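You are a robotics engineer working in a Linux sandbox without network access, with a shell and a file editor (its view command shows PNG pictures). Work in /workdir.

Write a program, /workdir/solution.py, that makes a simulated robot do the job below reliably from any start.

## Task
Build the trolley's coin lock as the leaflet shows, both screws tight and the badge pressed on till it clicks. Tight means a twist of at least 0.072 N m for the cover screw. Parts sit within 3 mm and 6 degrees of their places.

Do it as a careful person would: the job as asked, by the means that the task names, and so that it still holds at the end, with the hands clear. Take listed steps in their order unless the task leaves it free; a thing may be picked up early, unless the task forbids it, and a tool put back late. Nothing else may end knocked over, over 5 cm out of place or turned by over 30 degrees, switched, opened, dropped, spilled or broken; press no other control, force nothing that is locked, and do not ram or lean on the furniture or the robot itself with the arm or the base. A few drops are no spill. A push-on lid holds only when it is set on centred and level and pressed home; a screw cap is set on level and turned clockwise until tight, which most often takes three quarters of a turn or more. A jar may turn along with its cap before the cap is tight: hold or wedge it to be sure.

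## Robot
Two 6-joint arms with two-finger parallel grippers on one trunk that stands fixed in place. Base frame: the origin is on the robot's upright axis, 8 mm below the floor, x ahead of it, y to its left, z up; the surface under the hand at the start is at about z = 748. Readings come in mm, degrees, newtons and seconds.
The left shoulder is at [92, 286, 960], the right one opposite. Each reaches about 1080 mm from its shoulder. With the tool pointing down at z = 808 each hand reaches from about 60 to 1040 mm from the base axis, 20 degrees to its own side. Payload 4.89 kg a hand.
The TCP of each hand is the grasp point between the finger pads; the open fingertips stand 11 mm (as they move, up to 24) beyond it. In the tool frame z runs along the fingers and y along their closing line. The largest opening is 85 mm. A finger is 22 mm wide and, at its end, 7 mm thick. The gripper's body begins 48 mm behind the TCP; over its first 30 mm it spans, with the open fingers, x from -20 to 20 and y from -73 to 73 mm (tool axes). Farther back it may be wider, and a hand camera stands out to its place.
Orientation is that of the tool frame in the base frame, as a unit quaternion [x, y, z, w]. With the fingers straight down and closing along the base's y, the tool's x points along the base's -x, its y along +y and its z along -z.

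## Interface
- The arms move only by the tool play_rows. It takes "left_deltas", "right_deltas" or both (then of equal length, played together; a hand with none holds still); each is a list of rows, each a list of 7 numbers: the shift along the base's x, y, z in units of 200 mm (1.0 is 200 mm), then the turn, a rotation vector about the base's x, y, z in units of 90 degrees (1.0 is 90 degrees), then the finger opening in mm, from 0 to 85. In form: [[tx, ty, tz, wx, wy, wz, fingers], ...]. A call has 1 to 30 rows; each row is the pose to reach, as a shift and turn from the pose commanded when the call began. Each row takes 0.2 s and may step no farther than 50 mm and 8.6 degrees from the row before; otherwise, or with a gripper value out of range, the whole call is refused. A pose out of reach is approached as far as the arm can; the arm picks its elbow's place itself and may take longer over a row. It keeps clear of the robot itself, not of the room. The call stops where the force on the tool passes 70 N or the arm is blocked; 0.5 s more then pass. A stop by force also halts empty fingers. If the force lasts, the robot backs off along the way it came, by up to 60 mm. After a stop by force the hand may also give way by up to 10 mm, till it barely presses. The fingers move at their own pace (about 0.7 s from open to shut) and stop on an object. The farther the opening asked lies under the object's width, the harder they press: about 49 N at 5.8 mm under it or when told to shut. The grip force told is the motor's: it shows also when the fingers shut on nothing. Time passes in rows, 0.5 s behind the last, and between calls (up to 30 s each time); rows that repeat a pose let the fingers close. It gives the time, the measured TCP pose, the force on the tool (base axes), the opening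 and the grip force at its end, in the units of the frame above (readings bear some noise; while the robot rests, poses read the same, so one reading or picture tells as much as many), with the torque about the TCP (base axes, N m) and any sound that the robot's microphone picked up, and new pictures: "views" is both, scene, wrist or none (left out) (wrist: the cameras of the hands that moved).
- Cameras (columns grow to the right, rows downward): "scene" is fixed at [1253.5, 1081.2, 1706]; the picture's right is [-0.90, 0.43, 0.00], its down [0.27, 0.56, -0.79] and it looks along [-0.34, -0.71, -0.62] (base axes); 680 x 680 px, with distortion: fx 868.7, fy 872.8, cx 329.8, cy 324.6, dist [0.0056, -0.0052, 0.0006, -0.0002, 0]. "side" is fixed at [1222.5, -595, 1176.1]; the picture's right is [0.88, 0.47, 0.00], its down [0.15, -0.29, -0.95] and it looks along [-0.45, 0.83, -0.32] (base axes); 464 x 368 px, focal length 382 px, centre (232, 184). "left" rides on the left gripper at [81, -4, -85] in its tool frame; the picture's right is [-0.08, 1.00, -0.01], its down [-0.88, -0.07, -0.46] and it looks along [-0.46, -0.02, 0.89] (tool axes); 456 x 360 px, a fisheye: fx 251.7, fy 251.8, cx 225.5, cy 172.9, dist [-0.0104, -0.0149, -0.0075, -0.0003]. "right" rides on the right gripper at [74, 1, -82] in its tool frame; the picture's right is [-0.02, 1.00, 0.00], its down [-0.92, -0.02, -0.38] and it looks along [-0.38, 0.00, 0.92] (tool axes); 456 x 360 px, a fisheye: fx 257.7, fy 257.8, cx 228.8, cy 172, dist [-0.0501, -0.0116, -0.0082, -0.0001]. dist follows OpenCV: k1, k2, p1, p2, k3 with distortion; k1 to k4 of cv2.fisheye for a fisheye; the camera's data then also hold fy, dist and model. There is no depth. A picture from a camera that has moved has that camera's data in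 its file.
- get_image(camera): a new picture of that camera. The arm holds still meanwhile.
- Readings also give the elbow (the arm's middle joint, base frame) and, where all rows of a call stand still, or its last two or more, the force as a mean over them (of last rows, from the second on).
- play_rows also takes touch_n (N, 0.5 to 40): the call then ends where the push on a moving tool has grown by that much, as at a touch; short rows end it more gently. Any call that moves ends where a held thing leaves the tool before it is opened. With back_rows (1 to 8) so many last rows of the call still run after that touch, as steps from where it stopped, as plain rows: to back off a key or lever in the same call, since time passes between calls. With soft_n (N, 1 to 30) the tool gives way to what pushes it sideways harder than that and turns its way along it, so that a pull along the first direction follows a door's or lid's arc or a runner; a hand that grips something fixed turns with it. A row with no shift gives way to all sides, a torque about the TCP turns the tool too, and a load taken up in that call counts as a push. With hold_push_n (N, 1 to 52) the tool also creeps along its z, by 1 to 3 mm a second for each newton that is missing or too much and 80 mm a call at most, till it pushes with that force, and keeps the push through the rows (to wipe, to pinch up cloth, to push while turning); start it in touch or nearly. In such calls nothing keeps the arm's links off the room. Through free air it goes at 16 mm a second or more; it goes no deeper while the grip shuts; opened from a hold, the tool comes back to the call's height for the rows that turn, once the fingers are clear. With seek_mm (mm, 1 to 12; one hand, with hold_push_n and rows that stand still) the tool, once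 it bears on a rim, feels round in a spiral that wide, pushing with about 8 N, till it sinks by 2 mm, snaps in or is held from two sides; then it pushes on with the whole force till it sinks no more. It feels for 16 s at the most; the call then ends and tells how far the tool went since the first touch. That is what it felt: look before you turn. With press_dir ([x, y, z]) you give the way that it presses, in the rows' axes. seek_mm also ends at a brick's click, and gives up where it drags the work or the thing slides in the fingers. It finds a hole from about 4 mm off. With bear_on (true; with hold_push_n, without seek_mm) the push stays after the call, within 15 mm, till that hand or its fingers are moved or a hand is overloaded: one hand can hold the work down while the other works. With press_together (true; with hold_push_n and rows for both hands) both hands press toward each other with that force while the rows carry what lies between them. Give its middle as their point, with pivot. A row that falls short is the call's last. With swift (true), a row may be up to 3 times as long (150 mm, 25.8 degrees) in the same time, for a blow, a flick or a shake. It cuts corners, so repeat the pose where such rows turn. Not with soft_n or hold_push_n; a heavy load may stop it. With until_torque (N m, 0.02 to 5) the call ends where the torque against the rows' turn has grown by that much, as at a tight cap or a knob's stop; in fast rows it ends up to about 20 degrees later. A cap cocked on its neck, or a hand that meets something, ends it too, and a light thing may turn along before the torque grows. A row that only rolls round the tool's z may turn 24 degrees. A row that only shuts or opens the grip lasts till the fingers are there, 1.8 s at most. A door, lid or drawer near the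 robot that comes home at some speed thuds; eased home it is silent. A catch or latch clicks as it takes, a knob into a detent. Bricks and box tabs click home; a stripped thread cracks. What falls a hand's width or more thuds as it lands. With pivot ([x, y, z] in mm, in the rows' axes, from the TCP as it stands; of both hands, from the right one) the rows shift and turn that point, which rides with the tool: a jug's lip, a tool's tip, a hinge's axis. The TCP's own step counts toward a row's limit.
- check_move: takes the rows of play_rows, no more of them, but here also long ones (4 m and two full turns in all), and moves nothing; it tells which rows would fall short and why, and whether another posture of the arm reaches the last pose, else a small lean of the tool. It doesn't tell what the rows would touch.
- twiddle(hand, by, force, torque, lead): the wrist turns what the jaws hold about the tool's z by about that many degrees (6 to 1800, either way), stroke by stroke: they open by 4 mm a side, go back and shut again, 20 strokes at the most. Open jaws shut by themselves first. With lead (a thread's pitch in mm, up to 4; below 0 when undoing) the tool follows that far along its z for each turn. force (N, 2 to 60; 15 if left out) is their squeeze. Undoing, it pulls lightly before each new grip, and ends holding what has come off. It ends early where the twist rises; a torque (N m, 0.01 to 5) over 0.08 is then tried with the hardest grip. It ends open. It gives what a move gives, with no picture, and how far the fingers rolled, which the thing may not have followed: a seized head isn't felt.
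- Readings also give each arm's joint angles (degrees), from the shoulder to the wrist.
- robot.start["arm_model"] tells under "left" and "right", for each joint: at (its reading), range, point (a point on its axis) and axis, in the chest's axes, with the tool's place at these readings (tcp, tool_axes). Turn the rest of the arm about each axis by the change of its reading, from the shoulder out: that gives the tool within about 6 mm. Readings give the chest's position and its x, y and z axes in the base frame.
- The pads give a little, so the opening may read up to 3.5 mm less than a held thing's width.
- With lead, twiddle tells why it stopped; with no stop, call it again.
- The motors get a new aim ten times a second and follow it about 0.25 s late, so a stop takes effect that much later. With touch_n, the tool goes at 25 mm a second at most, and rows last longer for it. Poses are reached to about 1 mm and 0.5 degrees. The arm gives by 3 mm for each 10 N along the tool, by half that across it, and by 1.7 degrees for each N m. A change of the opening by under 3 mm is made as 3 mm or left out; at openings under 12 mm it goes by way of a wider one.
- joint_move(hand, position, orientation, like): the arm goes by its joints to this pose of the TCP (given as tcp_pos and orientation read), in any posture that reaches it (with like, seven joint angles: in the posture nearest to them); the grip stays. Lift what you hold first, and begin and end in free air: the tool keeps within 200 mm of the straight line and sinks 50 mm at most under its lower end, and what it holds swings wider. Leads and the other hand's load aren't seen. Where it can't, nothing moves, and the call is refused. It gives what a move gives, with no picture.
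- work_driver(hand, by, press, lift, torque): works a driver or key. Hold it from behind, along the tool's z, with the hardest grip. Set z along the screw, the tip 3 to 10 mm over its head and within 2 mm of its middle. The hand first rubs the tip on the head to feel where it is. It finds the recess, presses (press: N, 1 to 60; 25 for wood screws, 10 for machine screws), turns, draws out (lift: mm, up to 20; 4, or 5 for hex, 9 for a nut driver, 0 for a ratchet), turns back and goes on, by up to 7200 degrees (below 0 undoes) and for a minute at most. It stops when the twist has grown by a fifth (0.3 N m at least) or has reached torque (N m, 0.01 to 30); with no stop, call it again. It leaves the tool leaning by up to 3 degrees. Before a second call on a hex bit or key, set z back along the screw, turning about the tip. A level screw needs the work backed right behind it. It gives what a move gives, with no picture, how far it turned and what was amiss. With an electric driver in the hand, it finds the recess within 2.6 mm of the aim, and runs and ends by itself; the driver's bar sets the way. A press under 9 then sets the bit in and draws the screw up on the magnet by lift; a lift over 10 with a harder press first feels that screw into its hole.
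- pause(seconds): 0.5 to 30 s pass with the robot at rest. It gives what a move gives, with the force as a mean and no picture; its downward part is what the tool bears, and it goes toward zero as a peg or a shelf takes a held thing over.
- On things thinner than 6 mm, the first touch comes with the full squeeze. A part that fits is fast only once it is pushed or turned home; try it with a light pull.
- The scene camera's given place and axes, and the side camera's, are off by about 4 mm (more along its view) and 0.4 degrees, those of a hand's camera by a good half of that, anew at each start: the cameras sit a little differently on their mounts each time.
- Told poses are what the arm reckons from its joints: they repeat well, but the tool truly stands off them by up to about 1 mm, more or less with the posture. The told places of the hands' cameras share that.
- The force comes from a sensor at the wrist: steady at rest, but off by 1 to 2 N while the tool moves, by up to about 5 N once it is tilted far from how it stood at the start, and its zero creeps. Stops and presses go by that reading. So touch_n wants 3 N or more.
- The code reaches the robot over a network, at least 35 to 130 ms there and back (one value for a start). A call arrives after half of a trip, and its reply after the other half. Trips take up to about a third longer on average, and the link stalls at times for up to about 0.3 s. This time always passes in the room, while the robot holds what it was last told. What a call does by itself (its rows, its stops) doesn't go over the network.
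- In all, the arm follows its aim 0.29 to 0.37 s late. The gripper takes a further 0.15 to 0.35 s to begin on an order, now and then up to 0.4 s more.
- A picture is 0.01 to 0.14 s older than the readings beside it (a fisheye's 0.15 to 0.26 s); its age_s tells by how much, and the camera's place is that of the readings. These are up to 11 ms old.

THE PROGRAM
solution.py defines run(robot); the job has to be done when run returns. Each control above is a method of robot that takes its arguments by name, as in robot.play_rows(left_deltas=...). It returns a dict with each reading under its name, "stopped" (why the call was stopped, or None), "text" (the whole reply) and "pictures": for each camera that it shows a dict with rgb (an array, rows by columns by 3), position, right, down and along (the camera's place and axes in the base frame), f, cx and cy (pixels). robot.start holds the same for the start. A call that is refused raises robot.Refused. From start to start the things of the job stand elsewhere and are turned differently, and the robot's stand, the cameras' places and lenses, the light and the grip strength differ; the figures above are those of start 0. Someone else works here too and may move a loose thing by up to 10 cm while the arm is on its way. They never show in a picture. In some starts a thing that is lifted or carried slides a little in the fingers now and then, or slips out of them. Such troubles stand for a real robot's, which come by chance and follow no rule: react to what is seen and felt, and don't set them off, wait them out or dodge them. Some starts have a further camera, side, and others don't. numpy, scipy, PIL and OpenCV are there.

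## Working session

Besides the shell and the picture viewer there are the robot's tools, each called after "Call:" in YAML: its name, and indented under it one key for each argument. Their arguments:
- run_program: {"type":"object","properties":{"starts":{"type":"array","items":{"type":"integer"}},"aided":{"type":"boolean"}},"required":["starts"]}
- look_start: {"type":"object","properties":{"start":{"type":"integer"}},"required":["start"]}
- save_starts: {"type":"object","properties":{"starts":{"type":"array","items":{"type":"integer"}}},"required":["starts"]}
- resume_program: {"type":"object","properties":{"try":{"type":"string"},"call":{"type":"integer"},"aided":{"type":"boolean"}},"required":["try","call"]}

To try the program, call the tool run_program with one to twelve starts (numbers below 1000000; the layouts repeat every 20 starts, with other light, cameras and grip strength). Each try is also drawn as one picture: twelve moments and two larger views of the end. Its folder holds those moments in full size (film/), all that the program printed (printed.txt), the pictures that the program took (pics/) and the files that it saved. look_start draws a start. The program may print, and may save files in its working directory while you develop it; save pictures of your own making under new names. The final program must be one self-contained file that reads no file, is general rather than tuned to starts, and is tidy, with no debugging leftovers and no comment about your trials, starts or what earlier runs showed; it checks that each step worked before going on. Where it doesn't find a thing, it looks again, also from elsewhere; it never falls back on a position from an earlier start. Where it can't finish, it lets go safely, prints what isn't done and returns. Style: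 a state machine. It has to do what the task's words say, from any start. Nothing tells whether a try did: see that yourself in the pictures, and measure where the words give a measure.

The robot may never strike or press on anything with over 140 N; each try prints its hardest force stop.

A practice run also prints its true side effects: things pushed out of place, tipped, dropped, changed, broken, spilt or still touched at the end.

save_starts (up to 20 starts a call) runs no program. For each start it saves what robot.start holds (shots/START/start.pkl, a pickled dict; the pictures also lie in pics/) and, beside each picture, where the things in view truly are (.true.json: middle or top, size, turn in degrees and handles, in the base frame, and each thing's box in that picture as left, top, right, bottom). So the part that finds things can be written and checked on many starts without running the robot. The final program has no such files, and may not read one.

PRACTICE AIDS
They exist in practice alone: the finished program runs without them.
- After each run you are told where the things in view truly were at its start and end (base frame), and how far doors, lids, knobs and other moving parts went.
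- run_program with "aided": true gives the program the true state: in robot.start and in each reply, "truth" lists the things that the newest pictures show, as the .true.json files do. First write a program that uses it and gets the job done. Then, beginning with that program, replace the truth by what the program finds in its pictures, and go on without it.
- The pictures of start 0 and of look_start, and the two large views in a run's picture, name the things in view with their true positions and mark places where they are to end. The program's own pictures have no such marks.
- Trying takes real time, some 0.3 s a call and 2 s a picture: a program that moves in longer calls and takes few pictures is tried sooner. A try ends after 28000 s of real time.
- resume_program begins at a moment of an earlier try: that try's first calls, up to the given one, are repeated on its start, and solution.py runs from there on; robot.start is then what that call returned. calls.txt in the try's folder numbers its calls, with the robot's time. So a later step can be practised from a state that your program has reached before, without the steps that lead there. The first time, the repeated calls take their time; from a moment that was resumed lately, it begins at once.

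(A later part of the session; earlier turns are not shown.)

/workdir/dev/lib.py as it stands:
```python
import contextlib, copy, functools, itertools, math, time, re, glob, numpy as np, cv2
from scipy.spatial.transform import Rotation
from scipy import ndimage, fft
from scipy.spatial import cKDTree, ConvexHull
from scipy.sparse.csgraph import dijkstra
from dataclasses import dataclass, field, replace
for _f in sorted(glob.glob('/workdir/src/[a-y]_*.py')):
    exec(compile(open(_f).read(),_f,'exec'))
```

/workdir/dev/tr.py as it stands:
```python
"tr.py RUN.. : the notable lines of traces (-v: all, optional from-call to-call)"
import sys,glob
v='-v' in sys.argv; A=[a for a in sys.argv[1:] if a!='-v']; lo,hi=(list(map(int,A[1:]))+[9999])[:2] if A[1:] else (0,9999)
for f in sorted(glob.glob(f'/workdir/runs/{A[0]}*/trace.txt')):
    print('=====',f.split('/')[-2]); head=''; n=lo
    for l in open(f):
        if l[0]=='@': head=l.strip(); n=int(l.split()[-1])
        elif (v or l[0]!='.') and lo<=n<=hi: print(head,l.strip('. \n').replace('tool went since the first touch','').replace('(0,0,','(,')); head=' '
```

```bash
cd /workdir && cat src/b_shapes.py src/d_vsearch.py; cat dev/tracer.py; cat tmp/sol_drop.py; ls runs | tail -8
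```

```text
# ---------------------------------------------------------------------------
# Shapes: upright prisms that are added or cut away, and their edges
# ---------------------------------------------------------------------------


def box(x0, x1, y0, y1):
    x0, x1, y0, y1 = min(x0, x1), max(x0, x1), min(y0, y1), max(y0, y1)
    return np.array([[x0, y0], [x1, y0], [x1, y1], [x0, y1]], float)


def oblong(x, y, length, width):
    return box(x - length / 2, x + length / 2, y - width / 2, y + width / 2)


def disc(x, y, diameter, corners=24):
    angles = np.arange(corners) * 2 * np.pi / corners
    return np.stack([np.cos(angles), np.sin(angles)], 1) * diameter / 2 + [x, y]


def around(*radii):
    """The origin, and points in rings about it."""
    return np.concatenate([[(0, 0)], *(disc(0, 0, 2 * radius, 4 + 6 * ring) for ring, radius in enumerate(radii))])


def solid(outline, low, high):
    return np.asarray(outline, float), low, high, True


def hollow(outline, low, high):
    return np.asarray(outline, float), low, high, False


def outline_edges(outline, z):
    ring = np.c_[outline, np.full(len(outline), z)]
    return np.stack([ring, np.roll(ring, -1, 0)], 1)


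def side_normals(outline):
    sides = np.roll(outline, -1, 0) - outline
    return unit(np.c_[sides[:, 1], -sides[:, 0], np.zeros(len(sides))])


def wireframe(prisms, marks):
    """All edges as pairs of ends, with the normals of the two faces that meet there."""
    ends, faces = [], []
    for outline, low, high, _ in prisms:
        sides = side_normals(outline)
        up = np.tile([0.0, 0.0, 1.0], (len(outline), 1))
        bottom, top = outline_edges(outline, low), outline_edges(outline, high)
        ends += [bottom, top, np.stack([bottom[:, 0], top[:, 0]], 1)]
        faces += [np.stack(pair, 1) for pair in ((sides, -up), (sides, up), (np.roll(sides, 1, 0), sides))]
    for outline, z in marks:
        ends.append(outline_edges(np.asarray(outline, float), z))
        faces.append(np.tile([0.0, 0.0, 1.0], (len(outline), 2, 1)))
    return np.concatenate(ends), np.concatenate(faces)


class Shape:
    """A rigid thing made of convex upright prisms; marks are outlines printed on a top face.

    tint is its colour on the colour wheel, with grey in the middle and pure red at (1, 0);
    a vivid shape has it all over, and a rotund one is shaded so that only its tint tells its outline.
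    bevel is the radius to which its edges are rounded.
    """

    def __init__(self, prisms, marks=(), tint=(0.03, 0.06), vivid=False, rotund=False, bevel=0.0, spacing=1.5, cell=0.25):
        self.prisms, self.tint, self.vivid, self.rotund = prisms, np.array(tint, float), vivid, rotund
        self.bevel, self.cell = bevel, cell
        self.corners = np.concatenate([outline_edges(o, z)[:, 0] for o, *zs, adds in prisms if adds for z in zs])
        self.low, self.high = self.corners.min(0), self.corners.max(0)
        self.middle, self.radius = (self.low + self.high) / 2, norm(self.high - self.low) / 2
        self._map_heights()
        self._sample_edges(*wireframe(prisms, marks), spacing)

    @staticmethod
    def _within(outline, points):
        normals = side_normals(outline)[:, :2]
        return (points[..., :2] @ normals.T <= (outline * normals).sum(1)).all(-1)

    def _map_heights(self):
        spans = [np.arange(self.low[i] - self.cell / 2, self.high[i] + self.cell, self.cell) for i in (0, 1)]
        grid = np.stack(np.meshgrid(*spans, indexing="ij"), -1)
        self.floor, self.roof = np.full(grid.shape[:2], 1e6), np.full(grid.shape[:2], -1e6)
        for outline, low, high, adds in self.prisms:
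            here = self._within(outline, grid)
            if adds:
                self.floor[here] = np.minimum(self.floor[here], low)
                self.roof[here] = np.maximum(self.roof[here], high)
            else:
                from_above, from_below = here & (self.roof <= high), here & (self.floor >= low)
                self.roof[from_above] = np.minimum(self.roof[from_above], low)
                self.floor[from_below] = np.maximum(self.floor[from_below], high)
        inner = ndimage.distance_transform_edt(self.roof > self.floor) * self.cell > 2
        columns = np.dstack([grid, self.floor, self.roof])[inner]
        x, y, low, high = columns[np.linspace(0, len(columns) - 1, 60).astype(int)].T
        self.core = np.stack([x, y, low + (high - low) * np.resize([0.9, 0.75, 0.6], 60)], 1)

    def _holds_exactly(self, points):
        inside = np.zeros(points.shape[:-1], bool)
        for outline, low, high, adds in self.prisms:
            inside[self._within(outline, points) & (points[..., 2] > low) & (points[..., 2] < high)] = adds
        return inside

    def _sample_edges(self, ends, faces, spacing):
        """Keeps the stretches of the wireframe that are true creases, limbs of round faces, or print."""
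        counts = np.maximum(1, np.round(norm(ends[:, 1] - ends[:, 0]) / spacing)).astype(int)
        edge = np.repeat(np.arange(len(ends)), counts)
        part = np.concatenate([(np.arange(n) + 0.5) / n for n in counts])[:, None]
        points = ends[edge, 0] * (1 - part) + ends[edge, 1] * part
        first, second = faces[edge, 0], faces[edge, 1]
        bend = (first * second).sum(1)
        printed, smooth = bend > 0.9999, (bend > 0.8) & (bend <= 0.9999)
        probes = np.stack([unit(a * first + b * second) for a in (1, -1) for b in (1, -1)], 1)
        filled = self._holds_exactly(points[:, None] + 0.05 * probes)
        keep = printed | np.where(smooth, filled[:, 0] != filled[:, 3], filled.sum(1) % 2 == 1)
        outward = np.where(printed[:, None], first, unit((probes * ~filled[..., None]).sum(1)))
        self.edge, self.part, self.points = edge[keep], part[keep], points[keep]
        self.rounded = ((filled.sum(1) == 1) & (bend < 0.5))[keep]
        self.tangents = unit(ends[:, 1] - ends[:, 0])[self.edge]
        self.faces, self.smooth, self.printed, self.outward = faces[self.edge], smooth[keep], printed[keep], outward[keep]

    def resting(self, up):
        """The pose in which the shape lies on the plane z = 0 with a direction of its own pointing up."""
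        x, y, z = unit(up)
        pose = turn(*unit([y + 1e-9, -x]) * math.degrees(math.acos(z)))
        return shift(z=-carry(pose, self.corners)[:, 2].min()) @ pose

    def holds(self, points):
        """Which points, given in the shape's own frame, lie in its material."""
        cells = np.floor((points[..., :2] - self.low[:2]) / self.cell).astype(int) + 1
        i, j = (np.clip(cells[..., k], 0, self.roof.shape[k] - 1) for k in (0, 1))
        return (points[..., 2] > self.floor[i, j]) & (points[..., 2] < self.roof[i, j])

    def hides(self, points, eye):
        """Which points the shape hides from an eye; all in the shape's own frame."""
        rays = unit(eye - points) + 1e-9
        near, far = (self.low - points) / rays, (self.high - points) / rays
        enter = np.maximum(np.minimum(near, far).max(1), 0)
        leave = np.minimum(np.maximum(near, far).min(1), norm(eye - points))
        hidden = leave > enter
        steps = enter[hidden, None] + (leave - enter)[hidden, None] * np.linspace(0.02, 0.99, 32) ** 1.5
        hidden[hidden] = self.holds(points[hidden, None] + steps[..., None] * rays[hidden, None]).any(1)
        return hidden

    def seen_from(self, eye):
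        """The indices of the edge points that show from an eye in the shape's own frame."""
        facing = np.einsum("nki,ni->nk", self.faces, eye - self.points)
        shown = np.flatnonzero(~self.smooth | (facing[:, 0] * facing[:, 1] < 0))
        return shown[~self.hides(self.points[shown] + 1.2 * self.cell * self.outward[shown], eye)]

    def as_seen(self, index, eye):
        """Where these edge points show from an eye, once the edges are rounded."""
        points, outward = self.points[index], self.outward[index]
        limb = unit(np.cross(self.tangents[index], eye - points))
        lean = (limb * outward).sum(1, keepdims=True)
        normals = np.where(np.abs(lean) > math.sqrt(0.5), np.sign(lean) * limb, outward)
        return points + self.bevel * self.rounded[index, None] * (normals - math.sqrt(2) * outward)
# ---------------------------------------------------------------------------
# Searching pictures for a shape
# ---------------------------------------------------------------------------

ON_TABLE = (3, 3, 0.01, 0.01, 0.01, 5)
CUBE_RIM = np.concatenate([np.linspace(a, b, 10) for a, b in outline_edges(box(-1, 1, -1, 1), 1)])
CUBE_FACES = np.array([np.roll(CUBE_RIM * side, axis, 1) for axis in range(3) for side in (1, -1)])


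def open_pixels(view, crates):
    """Which pixels of a view show neither its own gripper nor one of the crates."""
    mask = view.covers(np.indices(view.rgb.shape[1::-1]).T).astype(np.uint8, order="C")
    for into, half in [*view.blinds, *crates]:
        for face in view.project(carry(inverse(into), CUBE_FACES * half)):
            cv2.fillPoly(mask, [np.round(face).astype(np.int32)], 0)
    return cv2.erode(mask, np.ones((3, 3)))


def nearest_views(views, points, crates=(), count=3):
    """The views that show most of the points, from closest by."""
    merits = [view.sees(points, crates).mean() ** 2 / norm(view.eye - points.mean(0)) for view in views]
    return [views[i] for i in np.argsort(merits)[::-1][:count] if merits[i] > 0.55 * max(merits)]


def likeness(shape, pose, views, crates=()):
    """How well the colour at a pose goes with the shape's own, from 0 to 1."""
    points = carry(pose, shape.core)
    colours = np.concatenate([view.colours(points[view.sees(points, crates)]) for view in views] + [np.zeros((0, 3))])
    return resemblance(shape, np.median(colours, 0)) if len(colours) else 0.0


def prominence(shape, pose, views, crates=()):
    """How clearly the tint within the shape's outline stands out from that round it, on its faintest side, from 0 to 1."""
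    contrasts, sides = [], []
    for view in views:
        eye = carry(inverse(pose), view.eye)
        index = shape.seen_from(eye)
        points = shape.as_seen(index, eye)
        out = unit(np.cross(shape.tangents[index], eye - points))
        out *= np.sign((out * shape.outward[index]).sum(1, keepdims=True))
        outer, inner = (points + pixels * norm(eye) / view.focal[0] * out for pixels in (2, -2))
        rim = ~shape.hides(outer + 2 * shape.radius * unit(outer - eye), eye) & view.sees(carry(pose, points), crates)
        outer, inner = (tones(view.colours(carry(pose, spots[rim])))[:, :2] for spots in (outer, inner))
        contrasts += list(np.minimum(norm(inner - outer) / 0.1, 1) ** 2)
        sides += list(out[rim])
    if not sides:
        return 0.0
    weights = np.maximum(np.inner(sides, sides), 0.01) ** 4
    return min(1.0, np.quantile(weights @ contrasts / weights.sum(1), 0.1) / 0.75)


class Sweep:
    """The level edges that some views show over a patch of the table, leaving out what the crates cover."""

    def __init__(self, views, middle, half, cell, crates=()):
        self.views, self.cell, self.crates, self.spectra = views, cell, crates, {}
        counts = [fft.next_fast_len(int(2 * h / cell)) for h in np.broadcast_to(half, 2)]
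        self.grid = (np.moveaxis(np.indices(counts), 0, -1) - np.divide(counts, 2)) * cell + middle[:2]
        self.tensors = []
        for view in views:
            dx, dy = view.slopes
            tensor = np.stack([dx * dx, dx * dy, dy * dy], -1).sum(2)
            tensor /= tensor[..., :1] + tensor[..., 2:] + 50
            self.tensors.append(np.dstack([tensor, np.ones_like(dx[..., 0])]) * open_pixels(view, crates)[..., None])

    def spectrum(self, z):
        """The Fourier transform of the edges at a height, each given by twice the angle of its normal."""
        if z not in self.spectra:
            edges, weights = 0, 0.05
            for view, tensor in zip(self.views, self.tensors):
                pixels = view.project(np.insert(self.grid, 2, z, -1)).astype(np.float32)
                (xu, yu), (xv, yv) = (np.moveaxis(slope, -1, 0) for slope in np.gradient(pixels, axis=(0, 1)))
                xx, xy, yy, shown = np.moveaxis(cv2.remap(tensor, pixels, None, cv2.INTER_LINEAR), -1, 0)
                x, y, weight = xu + 1j * xv, yu + 1j * yv, np.abs(xu * yv - xv * yu)
                doubled = xx * x * x + 2 * xy * x * y + yy * y * y
                edges, weights = edges + doubled * (weight * (xx + yy) / (np.abs(doubled) + 1e-6)), weights + weight * shown
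            self.spectra[z] = fft.fft2(edges / weights)
        return self.spectra[z]

    def guesses(self, shape, rest, yaws, count):
        """Scored poses at which the shape's upper edges show; rest gives its height and the face that it lies on."""
        eyes = carry(inverse(rest), [(x, y, 5000) for x, y in [(20, 30), *disc(0, 0, 3000, 5)]])
        above, *around = [shape.seen_from(eye) for eye in eyes]
        index = np.union1d(above[shape.smooth[above]], functools.reduce(np.intersect1d, around))
        index = index[np.abs(shape.tangents[index] @ rest[2, :3]) < 0.3]
        rest = shift(*-carry(rest, shape.middle)[:2]) @ rest
        points, tangents = carry(rest, shape.points[index]), shape.tangents[index] @ rest[:2, :3].T @ [1, 1j]
        heights = np.round(points[:, 2] / (2 * self.cell)) * 2 * self.cell
        best, best_yaw = np.zeros((2, *self.grid.shape[:2]))
        for yaw in np.arange(*yaws, min(12, 150 * self.cell / shape.radius)):
            cells, product = np.round(carry(turn(z=yaw), points)[:, :2] / self.cell).astype(int), 0
            for z in np.unique(heights):
                stamp = np.zeros(best.shape, np.complex64)
                np.add.at(stamp, tuple(cells[heights == z].T), -(tangents[heights == z] * 1j ** (yaw / 90)) ** 2)
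                product = product + self.spectrum(z) * fft.fft2(stamp).conj()
            scores = fft.ifft2(product).real / len(points)
            best, best_yaw = np.maximum(best, scores), np.where(scores > best, yaw, best_yaw)
        peaks = sorted(zip(*np.nonzero((best == ndimage.maximum_filter(best, 7)) & (best > 0.1))), key=lambda at: -best[at])
        return [(level(*self.grid[at], 0, best_yaw[at]) @ rest, best[at]) for at in peaks[:count]]

    def find(self, shape, rest, yaws=(0, 360), spread=ON_TABLE, count=4):
        """Fitted poses of the shape with their merits (0 to 1), the best first."""
        hopes, found = [], []
        for pose, score in self.guesses(shape, rest, yaws, 10 * count):
            views = nearest_views(self.views, carry(pose, shape.core), self.crates)
            hopes.append((score * likeness(shape, pose, views, self.crates), pose, views))
        for hope, pose, views in sorted(hopes, key=lambda entry: -entry[0])[:count]:
            if hope > 0.05:
                turned = [nudged(pose, (0, 0, 0, 0, 0, yaw), shape.middle) for yaw in np.arange(0, yaws[1] - yaws[0], 90)]
                pose, support = best_fit(shape, turned, views, spread, self.crates)
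                if gaps_to(self.crates, carry(pose, shape.core)[None], 0)[0] > 0:
                    tests = (likeness, prominence) if shape.vivid else (likeness,)
                    found.append((pose, support * math.prod(test(shape, pose, views, self.crates) for test in tests)))
        return sorted(found, key=lambda entry: -entry[1])
"""runs the production job with logging: trace.txt (detail), log.pkl (pictures), fits.pkl"""
import lib,pickle,os,time,traceback,builtins
from lib import *
np.set_printoptions(suppress=True,precision=1,linewidth=200)
F=None; LOG=[]; FITS=[]; N=[0]; LAST={}; T0=time.time()
def tr(*a): print(*a,file=F,flush=True)
def vb(show,*a): tr(('' if show else '.')+a[0],*a[1:])
def f1(v): return '('+','.join(f'{x:.1f}'.replace('-0.0','0').replace('0.0','0') if abs(x)<.05 else f'{x:.1f}' for x in v)+')'
def d6(e): return f1(e[:3,3])+(f1(rotation_of(e)) if norm(rotation_of(e))>1 else '')
SKIP=r'(time_s|left_|right_|chest|taken|hardest press|stops so far|(left|right) joints allow|stopped in row.*as much as was asked|mean force|.*sank and bears again)'
JOB=None; WAT={}
def watch():
    h=JOB and JOB.hands
    if not h or not h.load or 'truth' not in LAST: WAT.clear(); return
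    T=shift(*LAST[h.arm.hand+'_tcp_pos']); T[:3,:3]=Rotation.from_quat(LAST[h.arm.hand+'_orientation']).as_matrix(); k=h.load.kind
    c=[t for t in LAST['truth'] if t['name'] in(k.name,'electric cross '+k.name)]
    if not c: return
    t=min(c,key=lambda t:norm(t['centre']-T[:3,3])); p=carry(inverse(T),t['centre']); ti=t.get('tilt',0)
    if 'p' not in WAT: WAT.update(p=p,t=ti)
    elif norm(p-WAT['p'])>2.5: vb(3.5<norm(p-WAT['p'])<25,'  SLID',N[0],f1(p-WAT['p']),'tilt',WAT['t'],ti); WAT.update(p=p,t=ti)
class Rec:
    def __init__(s,r): s.r=r; s.start=r.start; s.Refused=r.Refused; LAST.update(r.start)
    def __getattr__(s,n):
        if n.startswith('__'): raise AttributeError(n)
        f=getattr(s.r,n)
        def g(**k):
            N[0]+=1; r=f(**k); LAST.update(r)
            for l in r['text'].split('\n'):
                if not re.match(SKIP,l): vb(not re.match('turned|stopped: the twist|the (left|right) tool went|heard: (click|snap)$',l),'    >',l.split('; the commanded')[0][:330])
            watch()
            if n=='get_image':
                p=r['pictures'][k['camera']]; LOG.append(dict(tag=LAST.get('tag'),call=N[0],cam=k['camera'],pic=p,read={a:b for a,b in LAST.items() if a not in('pictures','arm_model','text')}))
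            return r
        return g
def wrapm(cls,name,fn):
    old=getattr(cls,name); setattr(cls,name,functools.wraps(old)(lambda s,*a,**k:fn(old,s,*a,**k)))
_fit=lib.fit; SUP=[]
def fit2(shape,guess,views,spread,reaches=(4,3,2,1.5),blinds=(),pivot=None):
    r=_fit(shape,guess,views,spread,reaches,blinds,pivot)
    if len(reaches)>2: SUP.append(r)
    return r
lib.fit=fit2
def name(sh): return next((k for k,v in vars(lib).items() if v is sh),None)
def rec(sh,T,views,what): FITS.extend(dict(view=v.idx,cam=v.pose,shape=name(sh),pose=T,what=what) for v in views)
def tru(kind,T,frame):
    m=carry(T,kind.shape.middle); c=[t for t in LAST.get('truth',[]) if t['name']==kind.name or t['name']=='electric cross '+kind.name]
    if kind is SCREWDRIVER: m=carry(T,[0,0,48.5]); c=[t for t in LAST.get('truth',[]) if t['name'].endswith('shaft')]
    if not c: return ''
    t=min(c,key=lambda t:norm(t['centre']-m)); return 'true'+f1((t['centre']-m)@frame[:3,:3])+f"y{wrap(t.get('yaw',0)-90-yaw_of(T),180):.0f}t{t.get('tilt')}"
def pl(old,s,poses,**k):
    r=old(s,poses,**k); e=inverse(s.aim)@s.tool
    if not k and (norm(e[:3,3])>1.4 or norm(rotation_of(e))>1): vb(norm(e[:3,3])>3 and LAST['tag'][:6]!='finish','  miss',N[0],d6(e),f1(s.reading('force')))
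    return r
wrapm(Arm,'play',pl)
def look(old,s): v=old(s); v.idx=len(LOG)-1; return v
wrapm(Arm,'look',look)
def mh(old,s,views,*a):
    H=s.housing; r=old(s,views,*a); vb(SUP[-1][1]<.5 or norm((H-s.housing)[:3,3])>1.6,f'  #{views[-1].idx} housing {SUP[-1][1]:.2f}',d6(inverse(H)@s.housing)); rec(HOUSING,s.housing,views,'housing'); return r
wrapm(Bench,'measure_housing',mh)
def cf(old,s,part,views,*a):
    P=part.pose; r=old(s,part,views,*a)
    if part is JOB.part or not r: (not r or SUP[-1][1]<.55) and tr(f'  #{views[-1].idx} confirm {part.kind.name} {SUP[-1][1]:.2f}','' if r else 'GONE',d6(inverse(P)@SUP[-1][0])); rec(part.kind.shape,SUP[-1][0],views[-1:],'confirm')
    return r
wrapm(Bench,'confirm',cf)
def se(old,s,views,*a):
    u=[p for p in s.loose() if not p.known]; r=old(s,views,*a); vb(len(u)<8 or not all(p.known for p in u),'  search',*[f'{p.kind.name.split()[-1]}'+(f'{p.middle[:2].round().astype(int)}{yaw_of(p.pose):.0f}/{tilt_of(p.pose):.0f}' if p.known else ' MISSING') for p in u])
    for p in u:
        if p.known: rec(p.kind.shape,p.pose,views[-1:],'search')
    return r
wrapm(Bench,'search',se)
def ml(old,s,view):
    P=inverse(s.way.grasp); k=s.load.kind; old(s,view); pt=s.way.hold.point
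    fr=level(*view.tool[:3,3],math.degrees(math.atan2(-view.tool[0,1],view.tool[1,1]))); G=inverse(fr)@view.tool@P; T,su=SUP[-1]; ch=not np.allclose(P,s.in_hand) and k is not SCREWDRIVER
    vb(ch or su<.45,f'  #{view.idx} load {su:.2f}','CH' if ch else '',f1(carry(T,pt)-carry(G,pt))+f1(rotation_of(T@inverse(G))),tru(k,view.tool@s.in_hand,fr)); rec(k.shape,view.tool@s.in_hand,[view],'load')
wrapm(Hands,'measure_load',ml)
def tk(old,s,part,way,*a):
    try: return old(s,part,way,*a)
    finally: vb(way.cost>60 or not s.load or abs(s.arm.width-way.hold.width)>1.2,f'  take {way.arm.hand} cost {way.cost:.0f}',way.arm.linkage.stance(way.start@way.grasp).round().astype(int),way.hold.point,f'w {s.arm.width if s.load else LAST["w"]:.1f}/{way.hold.width} F {s.arm.reading("finger_force")} closer {s.bench.closer}')
wrapm(Hands,'take',tk)
def gr(old,s,o): LAST['w']=s.width; return old(s,o)
wrapm(Arm,'grip',gr)
def dg(old,s,part,way):
    tr('  drag',way.arm.hand,round(way.cost),way.opening,way.arm.linkage.stance(way.start@way.grasp).round().astype(int),f1((way.goal-way.start)[:2,3])); return old(s,part,way)
wrapm(Hands,'drag',dg)
def lo(old,s,goal,*a,**k):
    r=old(s,goal,*a,**k); LAST['goal']=goal; LAST['n']=N[0]; vb(r>6.5 or r<-1.9,'  lower',f1((s.arm.tool-goal)[:3,3]),'F',f1(s.arm.reading('force'))); return r
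wrapm(Hands,'lower',lo)
def rl(old,s,*a,**k):
    if 'goal' in LAST and N[0]>LAST['n']: e=inverse(LAST['goal'])@s.arm.tool; vb(norm(e[:3,3])>2.8 or norm(s.arm.reading('force')[:2])>6,'  release',f1((s.arm.tool-LAST['goal'])[:3,3]),'F',f1(s.arm.reading('force')))
    return old(s,*a,**k)
wrapm(Hands,'release',rl)
def ru(old,s,part,views,m):
    r=sorted(old(s,part,views,m),key=lambda e:-e[1]); k=part.kind
    tr('  rummage',[v.idx for v in views],*[f'{me:.2f}@{carry(T,k.shape.middle).round().astype(int)}/{tilt_of(T):.0f}' for T,me in r[:3]],tru(k,r[0][0],np.eye(4)) if r else ''); r and rec(k.shape,r[0][0],views,'search'); return r
wrapm(Bench,'rummage',ru)
def si(old,s,part,goal,views):
    k=len(SUP); r=old(s,part,goal,views); e=inverse(goal)@part.pose
    vb(not r or norm(e[:3,3])>1.7 or norm(rotation_of(e))>2.5 or SUP[k][1]<.55,f'  #{views[-1].idx} sits {r}',*[f'{su:.2f}' for _,su in SUP[k:]],d6(e),tru(part.kind,goal,s.housing)); rec(part.kind.shape,part.pose,views,'inspect'); return r
wrapm(Bench,'sits',si)
DROP={}; DS={}
def br(old,s,goal,*a):
    k=s.load.kind.name.split()[-1]; rng=DS.setdefault('rng',np.random.default_rng(int(abs(s.bench.housing[0,3])*1000)))
    DS['armed']=id(s.load) not in DS and rng.random()<DROP.get(k,0); DS[id(s.load)]=1
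    return old(s,goal,*a)
wrapm(Hands,'bring',br)
def dp(old,s,poses,**k):
    if not DS.get('armed'): return old(s,poses,**k)
    DS['armed']=False; n=int(DS['rng'].integers(1,min(len(poses),25))); chunk=(list(poses)+[poses[-1]]*5)[:n+4]; back=inverse(s.aim)
    s.call('play_rows',**{s.hand+'_deltas':[np.r_[(p[:3,3]-s.aim[:3,3])/200,rotation_of(p@back)/90,s.opening if i<n else min(85,max(13,s.width+6))].tolist() for i,p in enumerate(chunk)]})
    s.call('pause',seconds=2); s.aim=s.tool; B=JOB.bench; kind=JOB.hands.load.kind
    c=[t for t in LAST.get('truth',[]) if t['name']==kind.name and not any(p.known and norm(p.middle-t['centre'])<4 for p in B.parts)]
    tr('  DROPPED at',f1(carry(inverse(B.housing),s.tool[:3,3]).round()),*[f"-> {carry(inverse(B.housing),t['centre']).round()} t{t.get('tilt')}" for t in c]); WAT.clear()
    raise Slipped('forced')
wrapm(Arm,'play',dp)
class P(pickle.Pickler):
    def persistent_id(s,o):
        if isinstance(o,Rec): return 'robot'
        if isinstance(o,(Kind,Shape)): return name(o)
        if isinstance(o,dict) and 'time_s' in o: return 'readings'
def state(old,s,*a):
    n=old.__name__; k=s.steps[0][0].name if s.steps else ''; LAST['tag']=f'{n} {k}'
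    if n not in('next_step','go_on'): tr(f'@{n} {k.split()[-1] if k else k} {N[0]}')
    if n in('go_on','plan'):
        with open(f'state{N[0]}.pkl','wb') as f: P(f).dump((s,n))
    part=s.part; seat=s.steps[0][1] if s.steps else None
    try: return old(s,*a)
    except Exception as e: vb(str(e)!='forced','  TROUBLE',str(e)[:110],*([] if isinstance(e,(Trouble,Hopeless)) else [traceback.format_exc()[-600:]])); raise
import inspect as _i
for n,f in list(vars(Job).items()):
    if _i.isfunction(f) and n not in('__init__','run','sighting') and not n.startswith('_'): wrapm(Job,n,state)
def main(robot,resume=None,body=None):
    global F,JOB
    F=open('trace.txt','w'); R=Rec(robot)
    try:
        if resume:
            rd=dict(robot.start)
            class U(pickle.Unpickler):
                def persistent_load(s,k): return R if k=='robot' else rd if k=='readings' else getattr(lib,k)
            JOB,n=U(open(resume,'rb')).load(); JOB.survey=getattr(JOB,n); N[0]=int(re.findall(r'state(\d+)',resume)[0])
        else: JOB=Job(R)
        body(JOB) if body else JOB.run()
    finally:
        pickle.dump(LOG,open('log.pkl','wb')); pickle.dump(FITS,open('fits.pkl','wb')); tr(f'END calls {N[0]} pics {len(LOG)} t {LAST["time_s"]:.0f} real {time.time()-T0:.0f}')
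import sys; sys.path.insert(0,'/workdir/dev')
import tracer
tracer.DROP=dict(anchor=.2,slide=.3,buffer=.25,pawl=.3,plate=.5,drawer=.6,cover=.7,screw=.6,badge=.9)
def run(robot): tracer.main(robot)
036_start114
036_start115
037_start116
037_start117
037_start118
037_start119
037_start120
037_start132
```

```bash
cd /workdir && python dev/tr.py 037_start116 | grep -v rummage | cut -c1-170 | tail -60
```

```text
===== 037_start116
@survey anchor 2 search cover[689 140]-28/0 drawer[ 908 -188]9/0 badge[866 165]-19/0 plate[ 746 -354]-40/0 anchor[ 826 -397]-24/0 slide[ 804 -316]174/0 pawl MISSING pawl 
@seat plate 227 DROPPED at (-5.0,-165.0,40.0) -> [   5. -259.  -55.] t0
@approach cover 284 #95 confirm lock cover 0.06 GONE (-0.6,3.1,0)(,179.3)
@set_down cover 314 DROPPED at (-102.0,178.0,7.0) -> [-60. 189. -46.] t0
@inspect cover 352 #116 housing 0.48 (,0)
@seat screw 367 lower (0,-0.4,25.7) F (-0.3,1.0,0.7)
@seat screw 389 DROPPED at (18.0,-20.0,93.0) -> [33. -4. 29.] t85
@approach screw 405 #130 confirm cover screw 0.21 GONE (0.1,-0.2,-2.1)
  search screw[740 -84]171/85
@plan screw 407 TROUBLE there is no way to take the cover screw
@approach screw 443 #149 confirm cover screw 0.31 GONE (-0.1,6.5,2.6)(2.4,-0.2,0.1)
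  search screw[838 -42]-8/85
@plan screw 447 TROUBLE there is no way to take the cover screw
@approach screw 508 #180 confirm cover screw 0.08 GONE (0.2,0.7,-1.2)(-2.9,-0.4,-0.1)
  search screw[ 783 -132]83/85
@approach screw 548 #199 confirm cover screw 0.48  (0,0.3,3.8)(1.2,-0.5,0.7)
  drag right -91 0 [894  54 790   1   0 -20] (-64.5,52.7)
@look_again screw 559 #201 confirm cover screw 0.15 GONE (0.2,1.3,-1.1)(5.1,-0.4,0.5)
@approach screw 612 #226 confirm cover screw 0.37 GONE (-1.2,0.3,0.1)(-1.8,3.9,0.4)
  search screw MISSING
@approach screw 676 #259 confirm cover screw 0.31 GONE (-1.5,2.2,0.1)(-2.2,-4.4,0.2)
@approach screw 733 #286 confirm cover screw 0.46  (0.7,-1.9,-1.0)(-4.6,-1.9,-0.4)
  #286 confirm cover screw 0.41  (1.0,1.6,-0.1)(0.7,-3.3,0)
  > stopped in row 6 (left hand): the held thing left the tool
  take left cost 147 [914  86 781  61  21 -12] (0, 0, 16.5) w 28.8/33 F 0.1 closer 0
  TROUBLE what the left hand held slipped out
@approach screw 769 drag right -85 0 [798 -26 827  80  10  -2] (77.7,34.4)
@look_again screw 780 #301 confirm cover screw 0.46 GONE (0.6,2.2,-3.4)(2.4,-1.1,0.6)
@approach screw 810 drag left -63 0 [902  68 789  60   9  -5] (-46.8,-70.9)
@look_again screw 821 #317 confirm cover screw 0.14 GONE (-0.8,1.6,2.0)(-1.4,2.1,-0.1)
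@plan screw 859 TROUBLE there is no way to take the cover screw
@plan screw 871 TROUBLE there is no way to take the cover screw
@approach screw 923 #366 confirm cover screw 0.51 GONE (0,0.8,-0.9)
  search screw[825  65]170/85
@plan screw 926 TROUBLE the cover screw couldn't be brought to its place
@finish screw 926 END calls 927 pics 367 t 2281 real 3089
```

```bash
cd /workdir && python dev/tr.py 037_start116 -v 389 450 | cut -c1-190 | head -50; cat dev/show.py | head -40
```

```text
===== 037_start116
@seat screw 389 SLID 390 (24.5,6.0,28.7) tilt 1 85
  DROPPED at (18.0,-20.0,93.0) -> [33. -4. 29.] t85
  TROUBLE forced
@seek_part screw 391 rummage [124, 125, 126] 0.59@[846 -51 746]/85 0.57@[846 -51 746]/85 0.53@[780  17 809]/4 true(-45.5,2.8,73.0)y-4t0
  rummage [127, 128, 129] 0.66@[707 -96 746]/85 0.34@[781  38 744]/88 0.30@[905 100 761]/78 true(92.9,47.7,73.0)y-2t0
@approach screw 405 #130 confirm cover screw 0.21 GONE (0.1,-0.2,-2.1)
  search screw[740 -84]171/85
@plan screw 407 TROUBLE there is no way to take the cover screw
@seek_part screw 407 rummage [131, 132, 133] 0.45@[ 803 -101  796]/97 0.42@[ 817 -103  797]/87 0.39@[ 805 -197  749]/91 true(9.7,25.8,35.4)y27t85
  rummage [134, 135, 136] 0.52@[848 -33 746]/85 0.50@[812 -75 831]/83 0.47@[ 757 -127  745]/99 true(-48.5,-15.3,73.0)y-2t0
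  rummage [137, 138, 139] 0.61@[603 -27 746]/85 0.35@[752  39 749]/86 0.34@[747  26 764]/3 true(196.9,-20.9,73.0)y26t0
  rummage [140, 141, 142] 0.34@[492 -11 746]/85 0.26@[501 -14 760]/1 0.23@[525 -19 746]/85 true(308.1,-37.3,73.0)y3t0
  rummage [143, 144, 145] 0.37@[837  46 760]/1 0.34@[912  72 763]/1 0.34@[811  -2 786]/81 true(-36.7,-94.0,59.5)y-45t0
  rummage [146, 147, 148] 0.43@[757  39 747]/83 0.40@[905 140 749]/89 0.40@[715 -61 823]/77 true(42.8,-87.4,71.6)y89t0
@approach screw 443 #149 confirm cover screw 0.31 GONE (-0.1,6.5,2.6)(2.4,-0.2,0.1)
  search screw[838 -42]-8/85
@plan screw 447 TROUBLE there is no way to take the cover screw
@seek_part screw 447 rummage [150, 151, 152] 0.40@[769   6 746]/85 0.39@[908  12 777]/8 0.38@[767  -6 746]/86 true(31.1,-54.1,73.0)y-89t0
  rummage [153, 154, 155] 0.43@[709 -62 746]/85 0.42@[738 -27 791]/86 0.42@[710 -54 746]/85 true(90.8,14.1,73.0)y87t0
  rummage [156, 157, 158] 0.48@[ 797 -151  753]/85 0.45@[803 -10 745]/86 0.42@[822  12 748]/90 true(15.6,75.8,77.5)y26t85
  rummage [159, 160, 161] 0.39@[ 784 -129  746]/85 0.36@[818 -92 783]/79 0.35@[841 -81 746]/85 true(28.8,54.2,85.0)y-60t85
  rummage [162, 163, 164] 0.58@[795 -25 746]/85 0.38@[886  37 746]/85 0.30@[896  11 760]/0 true(5.0,-22.7,73.0)y87t0
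  rummage [165, 166, 167] 0.39@[728 -28 832]/14 0.34@[886  31 745]/86 0.31@[771  -1 746]/85 true(71.9,-20.3,-13.1)y42t0
  rummage [168, 169, 170] 0.47@[ 806 -150  750]/82 0.44@[770 -14 746]/85 0.36@[ 720 -156  749]/88 true(7.3,75.0,81.0)y-66t85
  rummage [171, 172, 173] 0.36@[ 810 -173  746]/86 0.36@[813 -91 780]/88 0.33@[ 809 -177  746]/86 true(3.0,98.0,85.0)y-62t85
  rummage [174, 175, 176] 0.41@[757  40 746]/81 0.37@[738 -40 794]/91 0.33@[903 109 767]/9 true(43.3,-88.0,73.4)y-89t0
  rummage [177, 178, 179] 0.61@[857 -83 746]/86 0.41@[738 -39 788]/86 0.32@[833  22 748]/66 true(-44.5,7.9,85.0)y24t85
"show.py run idx[:half] ... -> tmp/a.png ; idx alone = overlay of fits, idxf = full picture"
import sys; sys.path.insert(0,'/workdir/dev')
from world import *
import lib
d=sorted(glob.glob(f'/workdir/runs/*{sys.argv[1]}'))[-1]; L=pickle.load(open(d+'/log.pkl','rb')); FI=pickle.load(open(d+'/fits.pkl','rb')); ims=[]; px=330
for a in sys.argv[2:]:
    m=re.match(r'(\d+)([fhn]?):?(\d*)',a); i=int(m[1]); v=viewof(L[i]); fs=[f for f in FI if f['view']==i]
    v.rgb=(255*(v.rgb/255.)**.7).astype(np.uint8)
    if m[2]=='f' or not fs: im=cv2.resize(v.rgb,(px,px*v.rgb.shape[0]//v.rgb.shape[1]),interpolation=cv2.INTER_AREA)
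    else:
        f=[f for f in fs if (f['what']=='housing')==(m[2]=='h')] or fs; f=f[-1]; v.pose=f['cam']; sh=getattr(lib,f['shape'])
        im=overlay(v,[] if m[2]=='n' else [(sh,f['pose'])],carry(f['pose'],sh.middle),float(m[3] or sh.radius*1.3+6),px=px)
    im=np.ascontiguousarray(im); cv2.putText(im,a,(3,14),0,.5,(255,255,0),1); ims.append(im)
save('/workdir/tmp/a.png',grid(ims,min(4,len(ims))))
```

```bash
cd /workdir && python dev/show.py 037_start116 124f 125f 126f 127f 124:40 127:40 131:40 137:40
```

```text
(no output)
```

View /workdir/tmp/a.png

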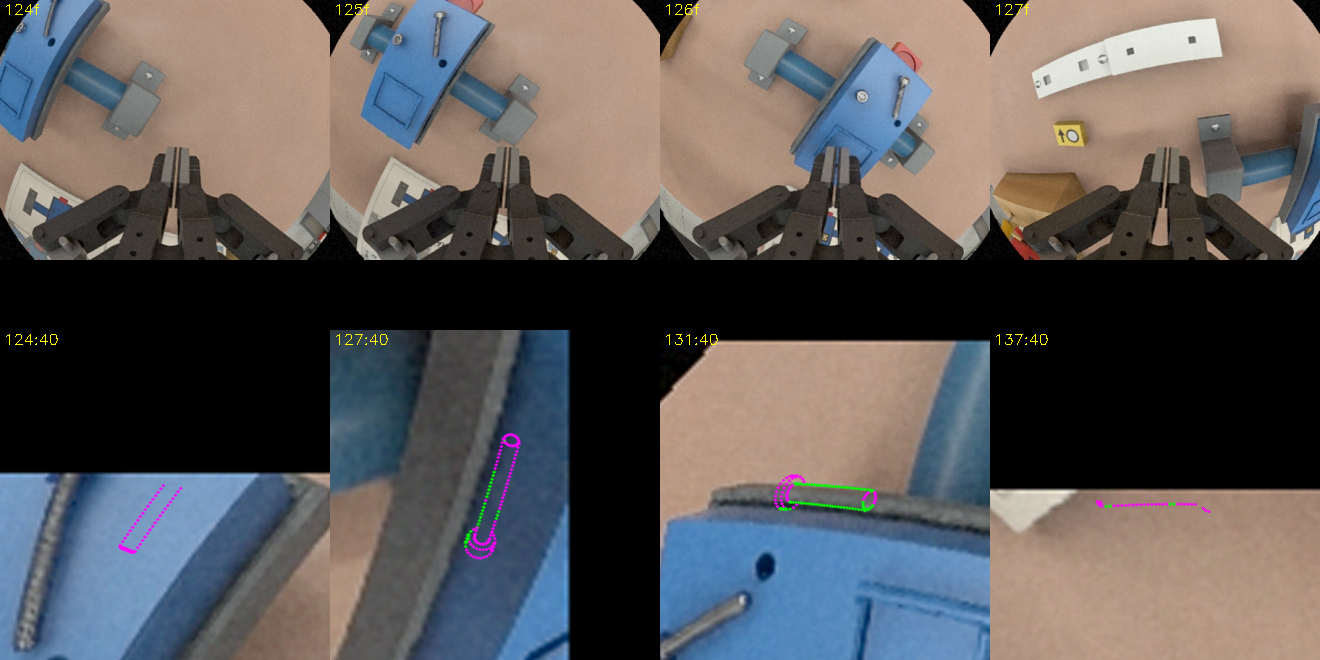

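```bash
cd /workdir && cat src/d_view.py; cat dev/seeks.py; cat tmp/sk.py; grep -n "def jobstate" -A22 dev/world.py
```

```text
# ---------------------------------------------------------------------------
# Pictures, and fitting a shape's edges to them
# ---------------------------------------------------------------------------


class View:
    """One picture with its camera. blinds are the crates that may stand before the lens."""

    def __init__(self, picture, correction=np.eye(4), blinds=()):
        self.rgb = np.asarray(picture["rgb"], np.uint8)
        self.told = shift(*picture["position"])
        left, _, right = np.linalg.svd(np.array([picture[axis] for axis in ("right", "down", "along")], float).T)
        self.told[:3, :3] = left @ right
        self.pose = self.told @ correction
        self.focal = np.array([picture["f"], picture.get("fy", picture["f"])], float)
        self.centre = np.array([picture["cx"], picture["cy"]], float)
        self.fisheye = picture.get("model") == "fisheye"
        self.dist = np.r_[picture.get("dist", []), np.zeros(5)][:5]
        self.blinds = list(blinds)
        smooth = cv2.GaussianBlur(self.rgb.astype(np.float32), (0, 0), 0.5)
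        self.slopes, self.tone_slopes = ([cv2.Scharr(np.float32(image), -1, *order) / 32 for order in ((1, 0), (0, 1))]
                                         for image in (smooth, tones(smooth + 20) * (150, 150, 100)))

    @property
    def eye(self):
        return self.pose[:3, 3]

    def within(self, frame):
        """The same picture, with its camera given in another frame."""
        other = copy.copy(self)
        other.pose, other.blinds = inverse(frame) @ self.pose, [(into @ frame, half) for into, half in self.blinds]
        return other

    def project(self, points, pose=None):
        local = carry(inverse(self.pose if pose is None else pose), points)
        k = self.dist
        if self.fisheye:
            radius = np.maximum(np.hypot(local[..., 0], local[..., 1]), 1e-9)
            angle = np.minimum(np.arctan2(radius, local[..., 2]), 1.3)
            square = angle * angle
            bent = angle * (1 + square * (k[0] + square * (k[1] + square * (k[2] + square * k[3]))))
            return local[..., :2] * (bent / radius)[..., None] * self.focal + self.centre
        depth = np.maximum(local[..., 2], 1e-6)
        x, y = np.clip(local[..., 0] / depth, -1.2, 1.2), np.clip(local[..., 1] / depth, -1.2, 1.2)
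        square = x * x + y * y
        gain = 1 + square * (k[0] + square * (k[1] + square * k[4]))
        bent = [x * gain + 2 * k[2] * x * y + k[3] * (square + 2 * x * x),
                y * gain + 2 * k[3] * x * y + k[2] * (square + 2 * y * y)]
        return np.stack(bent, -1) * self.focal + self.centre

    def covers(self, pixels, margin=3):
        """Which pixels lie in the picture and, for a fisheye, in its lit circle."""
        size = np.array(self.rgb.shape[1::-1])
        inside = ((pixels > margin) & (pixels < size - 1 - margin)).all(-1)
        return inside & (norm(pixels - self.centre) < 0.51 * size[0] - margin) if self.fisheye else inside

    def sees(self, points, blinds=()):
        """Which points lie in the picture with nothing known in front of them."""
        seen = self.covers(self.project(points))
        seen[seen] = ~hidden_by([*self.blinds, *blinds], self.eye, points[seen])
        return seen

    def colours(self, points):
        return sample(self.rgb, self.project(points)).astype(np.float32)


def hidden_by(crates, eyes, points):
    """Which lines of sight pass through a crate."""
    hidden = np.zeros(np.broadcast(eyes, points).shape[:-1], bool)
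    for into, half in crates:
        eye = carry(into, eyes)
        rays = carry(into, points) - eye + 1e-9
        near, far = (-half - eye) / rays, (half - eye) / rays
        hidden |= np.maximum(np.minimum(near, far).max(-1), 0) < np.minimum(np.maximum(near, far).min(-1), 1)
    return hidden


def sample(image, pixels, way=cv2.INTER_LINEAR):
    flat = np.asarray(pixels, np.float32).reshape(-1, 2)
    rows = np.concatenate([flat, np.zeros((512 - len(flat) % 512, 2), np.float32)]).reshape(-1, 512, 2)
    values = cv2.remap(image, rows, None, way, borderMode=cv2.BORDER_REPLICATE)
    return values.reshape(-1, *image.shape[2:])[:len(flat)].reshape(*np.shape(pixels)[:-1], *image.shape[2:])


def tones(colours):
    """Colours as their tint, a point on the colour wheel, and the logarithm of their brightness."""
    brightness = colours.max(-1, keepdims=True) + 5.0
    return np.concatenate([colours @ [[1, 0], [-0.5, 0.866], [-0.5, -0.866]] / brightness, np.log(brightness)], -1)


def resemblance(shape, colours):
    """How well colours go with a shape's own, also where a gleam or a blur pales it, from 0 to 1."""
    tints = tones(colours)[..., :2]
    depth = np.clip(tints @ shape.tint / (shape.tint @ shape.tint), 0.65, 1.2)
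    return 1 / (1 + (norm(tints - depth[..., None] * shape.tint) / 0.23) ** 6)


class EdgeMatch:
    """Where a picture shows an edge next to each visible edge point of a shape."""

    def __init__(self, view, shape, pose, reach, blinds=()):
        eye = carry(inverse(pose), view.eye)
        index = shape.seen_from(eye)
        self.index = index[view.sees(carry(pose, shape.points[index]), blinds)]
        self.view, self.points = view, shape.as_seen(self.index, eye)
        pixels = view.project(carry(pose, self.points))
        along = view.project(carry(pose, self.points + 0.1 * shape.tangents[self.index])) - pixels
        scale = view.focal[0] / norm(carry(pose, shape.middle) - view.eye)
        length = np.minimum(norm(along) / (0.1 * scale), 1.0)
        along = unit(along)
        self.normals = np.stack([-along[:, 1], along[:, 0]], 1)

        steps = np.arange(-reach - 0.5, reach + 0.6, 0.5)
        line = pixels[:, None] + steps[:, None] * self.normals[:, None]
        patch = line[None] + np.array([-1.0, 0.0, 1.0])[:, None, None, None] * along[:, None]
        slopes = view.tone_slopes if shape.rotund else view.slopes
        dx, dy = (sample(slope, patch, cv2.INTER_CUBIC).mean(0) for slope in slopes)
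        across = norm(dx * self.normals[:, None, :1] + dy * self.normals[:, None, 1:])
        lengthwise = norm(dx * along[:, None, :1] + dy * along[:, None, 1:])
        inner = across[:, 1:-1]
        peaks = (inner >= across[:, :-2]) & (inner > across[:, 2:]) & (inner > 1.5 * lengthwise[:, 1:-1])
        if shape.vivid:
            peaks = peaks * self._backed(shape, pose, line[:, 1:-1])
        appeal = peaks * inner / (inner + 12) * np.exp(-0.5 * (steps[1:-1] / (0.8 * reach)) ** 2)
        rows, best = np.arange(len(pixels)), appeal.argmax(1)
        before, top, after = (across[rows, best + k] for k in range(3))
        offset = steps[best + 1] + 0.25 * (before - after) / np.minimum(before - 2 * top + after, -1e-6)
        self.found = pixels + np.clip(offset, -reach - 1, reach + 1)[:, None] * self.normals
        self.strength = peaks[rows, best] * top**4 / (top**4 + 4.0**4)
        self.share = length * np.where(self._crowded(pixels, along), 0.25, 1.0)

    def _backed(self, shape, pose, line):
        """How far the shape's own colour shows on the inner side of each place at which an edge is sought."""
        outer, inner = (self.view.project(carry(pose, self.points + side * shape.outward[self.index])) for side in (1, -1))
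        inward = np.sign(((inner - outer) * self.normals).sum(1, keepdims=True)) * self.normals
        return np.maximum(shape.printed[self.index, None], resemblance(shape, sample(self.view.rgb, line + 2 * inward[:, None])))

    def _crowded(self, pixels, along):
        """Points whose edge blurs into a neighbouring parallel one."""
        crowded = np.zeros(len(pixels), bool)
        a, b = cKDTree(pixels).query_pairs(3.2, output_type="ndarray").T
        apart = np.abs(((pixels[a] - pixels[b]) * self.normals[a]).sum(1))
        close = (np.abs((along[a] * along[b]).sum(1)) > 0.98) & (apart > 0.5) & (apart < 2.6)
        crowded[a[close]] = crowded[b[close]] = True
        return crowded

    def errors(self, pose, camera=None):
        return ((self.view.project(carry(pose, self.points), camera) - self.found) * self.normals).sum(1)


def settle(errors_at, values, spread, weights, scale):
    """Robust least squares on pixel errors, with the values held near zero by their spread."""
    errors = errors_at(values)
    slopes = np.stack([(errors_at(values + step) - errors) / 0.01 for step in 0.01 * np.eye(len(values))], 1)
    stiffness, change = 1 / np.square(spread), np.zeros(len(values))
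    for _ in range(5):
        trust = weights / (1 + ((errors + slopes @ change) / scale) ** 2) ** 2
        change = -np.linalg.solve((slopes.T * trust) @ slopes + np.diag(stiffness),
                                  slopes.T @ (trust * errors) + stiffness * values)
    return values + change


def nudged(pose, values, centre=(0, 0, 0)):
    """The pose shifted along, and turned about, the base's axes through a point of its own."""
    about = shift(*carry(pose, centre))
    return shift(*values[:3]) @ about @ turn(*values[3:6]) @ inverse(about) @ pose


def support_of(matches, errors):
    """The share of the expected edges that the pictures show where they should be."""
    share = np.concatenate([match.share for match in matches])
    strength = np.concatenate([match.strength for match in matches])
    return float((share * strength * np.exp(-0.5 * (errors / 0.8) ** 2)).sum() / (share.sum() + 2))


def fit(shape, guess, views, spread, reaches=(4, 3, 2, 1.5), blinds=(), pivot=None):
    """Moves a guessed pose onto the edges in the views. Returns the pose and its support (0 to 1).

    spread tells how freely it shifts along the base's axes and turns about them, through its pivot or middle.
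    """
    values, pose_at = np.zeros(6), functools.partial(nudged, guess, centre=shape.middle if pivot is None else pivot)

    def errors_at(trial):
        pose = pose_at(trial)
        return np.concatenate([match.errors(pose) for match in matches])

    for reach in reaches:
        matches = [EdgeMatch(view, shape, pose_at(values), reach, blinds) for view in views]
        weights = np.concatenate([match.share * match.strength for match in matches])
        values = settle(errors_at, values, np.asarray(spread, float), weights, 0.7 * reach)
    return pose_at(values), support_of(matches, errors_at(values))


def best_fit(shape, guesses, views, spread, blinds=(), pivot=None):
    """Fits from the most promising of several guesses."""
    rough = [fit(shape, guess, views, spread, (5, 3), blinds, pivot) for guess in guesses]
    return fit(shape, max(rough, key=lambda result: result[1])[0], views, spread, blinds=blinds, pivot=pivot)
"seek episodes of traced runs: (name, job, part, list of view triples, truth)"
import sys; sys.path.insert(0,'/workdir/dev')
from world import *
import lib
def seeks(pats):
    for d in sorted(sum((glob.glob(f'/workdir/runs/{p}*') for p in pats),[])):
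        tx=open(d+'/trace.txt').read(); ns=[int(n) for n in re.findall(r'@seek_part \w+ (\d+)',tx)]
        if not ns: continue
        L=pickle.load(open(d+'/log.pkl','rb')); name=d.split('/')[-1]; done=set()
        for n in ns:
            j=jobstate(name,n); B=j.bench; p=j.part
            if p is None: continue
            if not hasattr(B,'cartons'): B.cartons=[]
            C={a.hand:a.correction for a in j.hands.arms}; i=next((i for i,l in enumerate(L) if l['call']>n),None); V=[]
            while i is not None and i<len(L) and L[i]['tag'].startswith('seek_part'):
                v=viewof(L[i],C[L[i]['cam']]); v.idx=i; v.key=L[i]['cam']; v.truth=L[i]['read'].get('truth',[]); V.append(v); i+=1
            c=[t for v in V for t in v.truth if t['name']==p.kind.name and not any(q is not p and q.kind is p.kind and norm(q.middle-t['centre'])<6 for q in B.parts)]
            key=(len(j.steps),tuple(np.round(np.array(c[0]['centre'])/6)) if c else None)
            if key in done or not V: continue
            done.add(key); p.known=False; yield f'{name[:3]}_{name[9:]}@{n}',j,p,V,(c[0] if c else None)
import sys; sys.path.insert(0,'/workdir/dev')
from seeks import *
for k,(name,j,p,V,t) in enumerate(seeks(['027','028_start75','029','035'])):
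    if k%2!=int(sys.argv[1]): continue
    B=j.bench
    if not t: print(name,p.kind.name,'no truth'); continue
    out=[]; t0=time.time()
    for i in range(0,min(len(V),9),3):
        r=B.rummage(p,V[i:i+3],np.r_[p.middle[:2],B.table]); r.sort(key=lambda e:-e[1])
        ok=lambda T: norm(carry(T,p.kind.shape.middle)-t['centre'])<3.5 and min(abs(tilt_of(T)-t.get('tilt',0)),abs(180-tilt_of(T)-t.get('tilt',0)) if p.kind is PAWL_BUFFER else 99)<20
        out.append(f"{max([m for T,m in r if ok(T)],default=0):.2f}/{max([m for T,m in r if not ok(T)],default=0):.2f}")
    print(name,p.kind.name.split()[-1],'lost',carry(inverse(B.housing),p.middle).round(),'at',carry(inverse(B.housing),t['centre']).round(),'t',t.get('tilt'),*out,f'{time.time()-t0:.0f}s')
79:def jobstate(name,n=None):
80-    import lib
81-    d=sorted(glob.glob(f'/workdir/runs/*{name}'))[-1]; fs=sorted(glob.glob(d+'/state*.pkl'),key=lambda f:int(re.findall(r'state(\d+)',f)[0]))
82-    f=[f for f in fs if n is None or int(re.findall(r'state(\d+)',f)[0])<=n][-1]
83-    class U(pickle.Unpickler):
84-        def persistent_load(s,k): return None if k=='robot' else {} if k=='readings' else getattr(lib,k)
85-    return U(open(f,'rb')).load()[0]
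86-def episodes(names):
87-    "per grasp: dict(kind shape name, views: first, second, reference, later load views) from traced runs"
88-    import lib
89-    for name in names:
90-        d=sorted(glob.glob(f'/workdir/runs/*{name}'))[-1]; L=runlog(name); FI=pickle.load(open(d+'/fits.pkl','rb')); j=jobstate(name); C={a.hand:a.correction for a in j.hands.arms}
91-        for f in FI:
92-            i=f['view']
93-            if f['what']=='load' and L[i-1]['tag'].split()[0] in('approach','fetch_driver'):
94-                vs=[viewof(l,C[l['cam']]) for l in L[i-3:i+1]]
95-                for v,l in zip(vs,L[i-3:i+1]): v.truth=l['read'].get('truth')
96-                yield dict(run=name,idx=i,shape=f['shape'],views=vs,in_hand=inverse(vs[-1].tool)@f['pose'],bench=j.bench)
```

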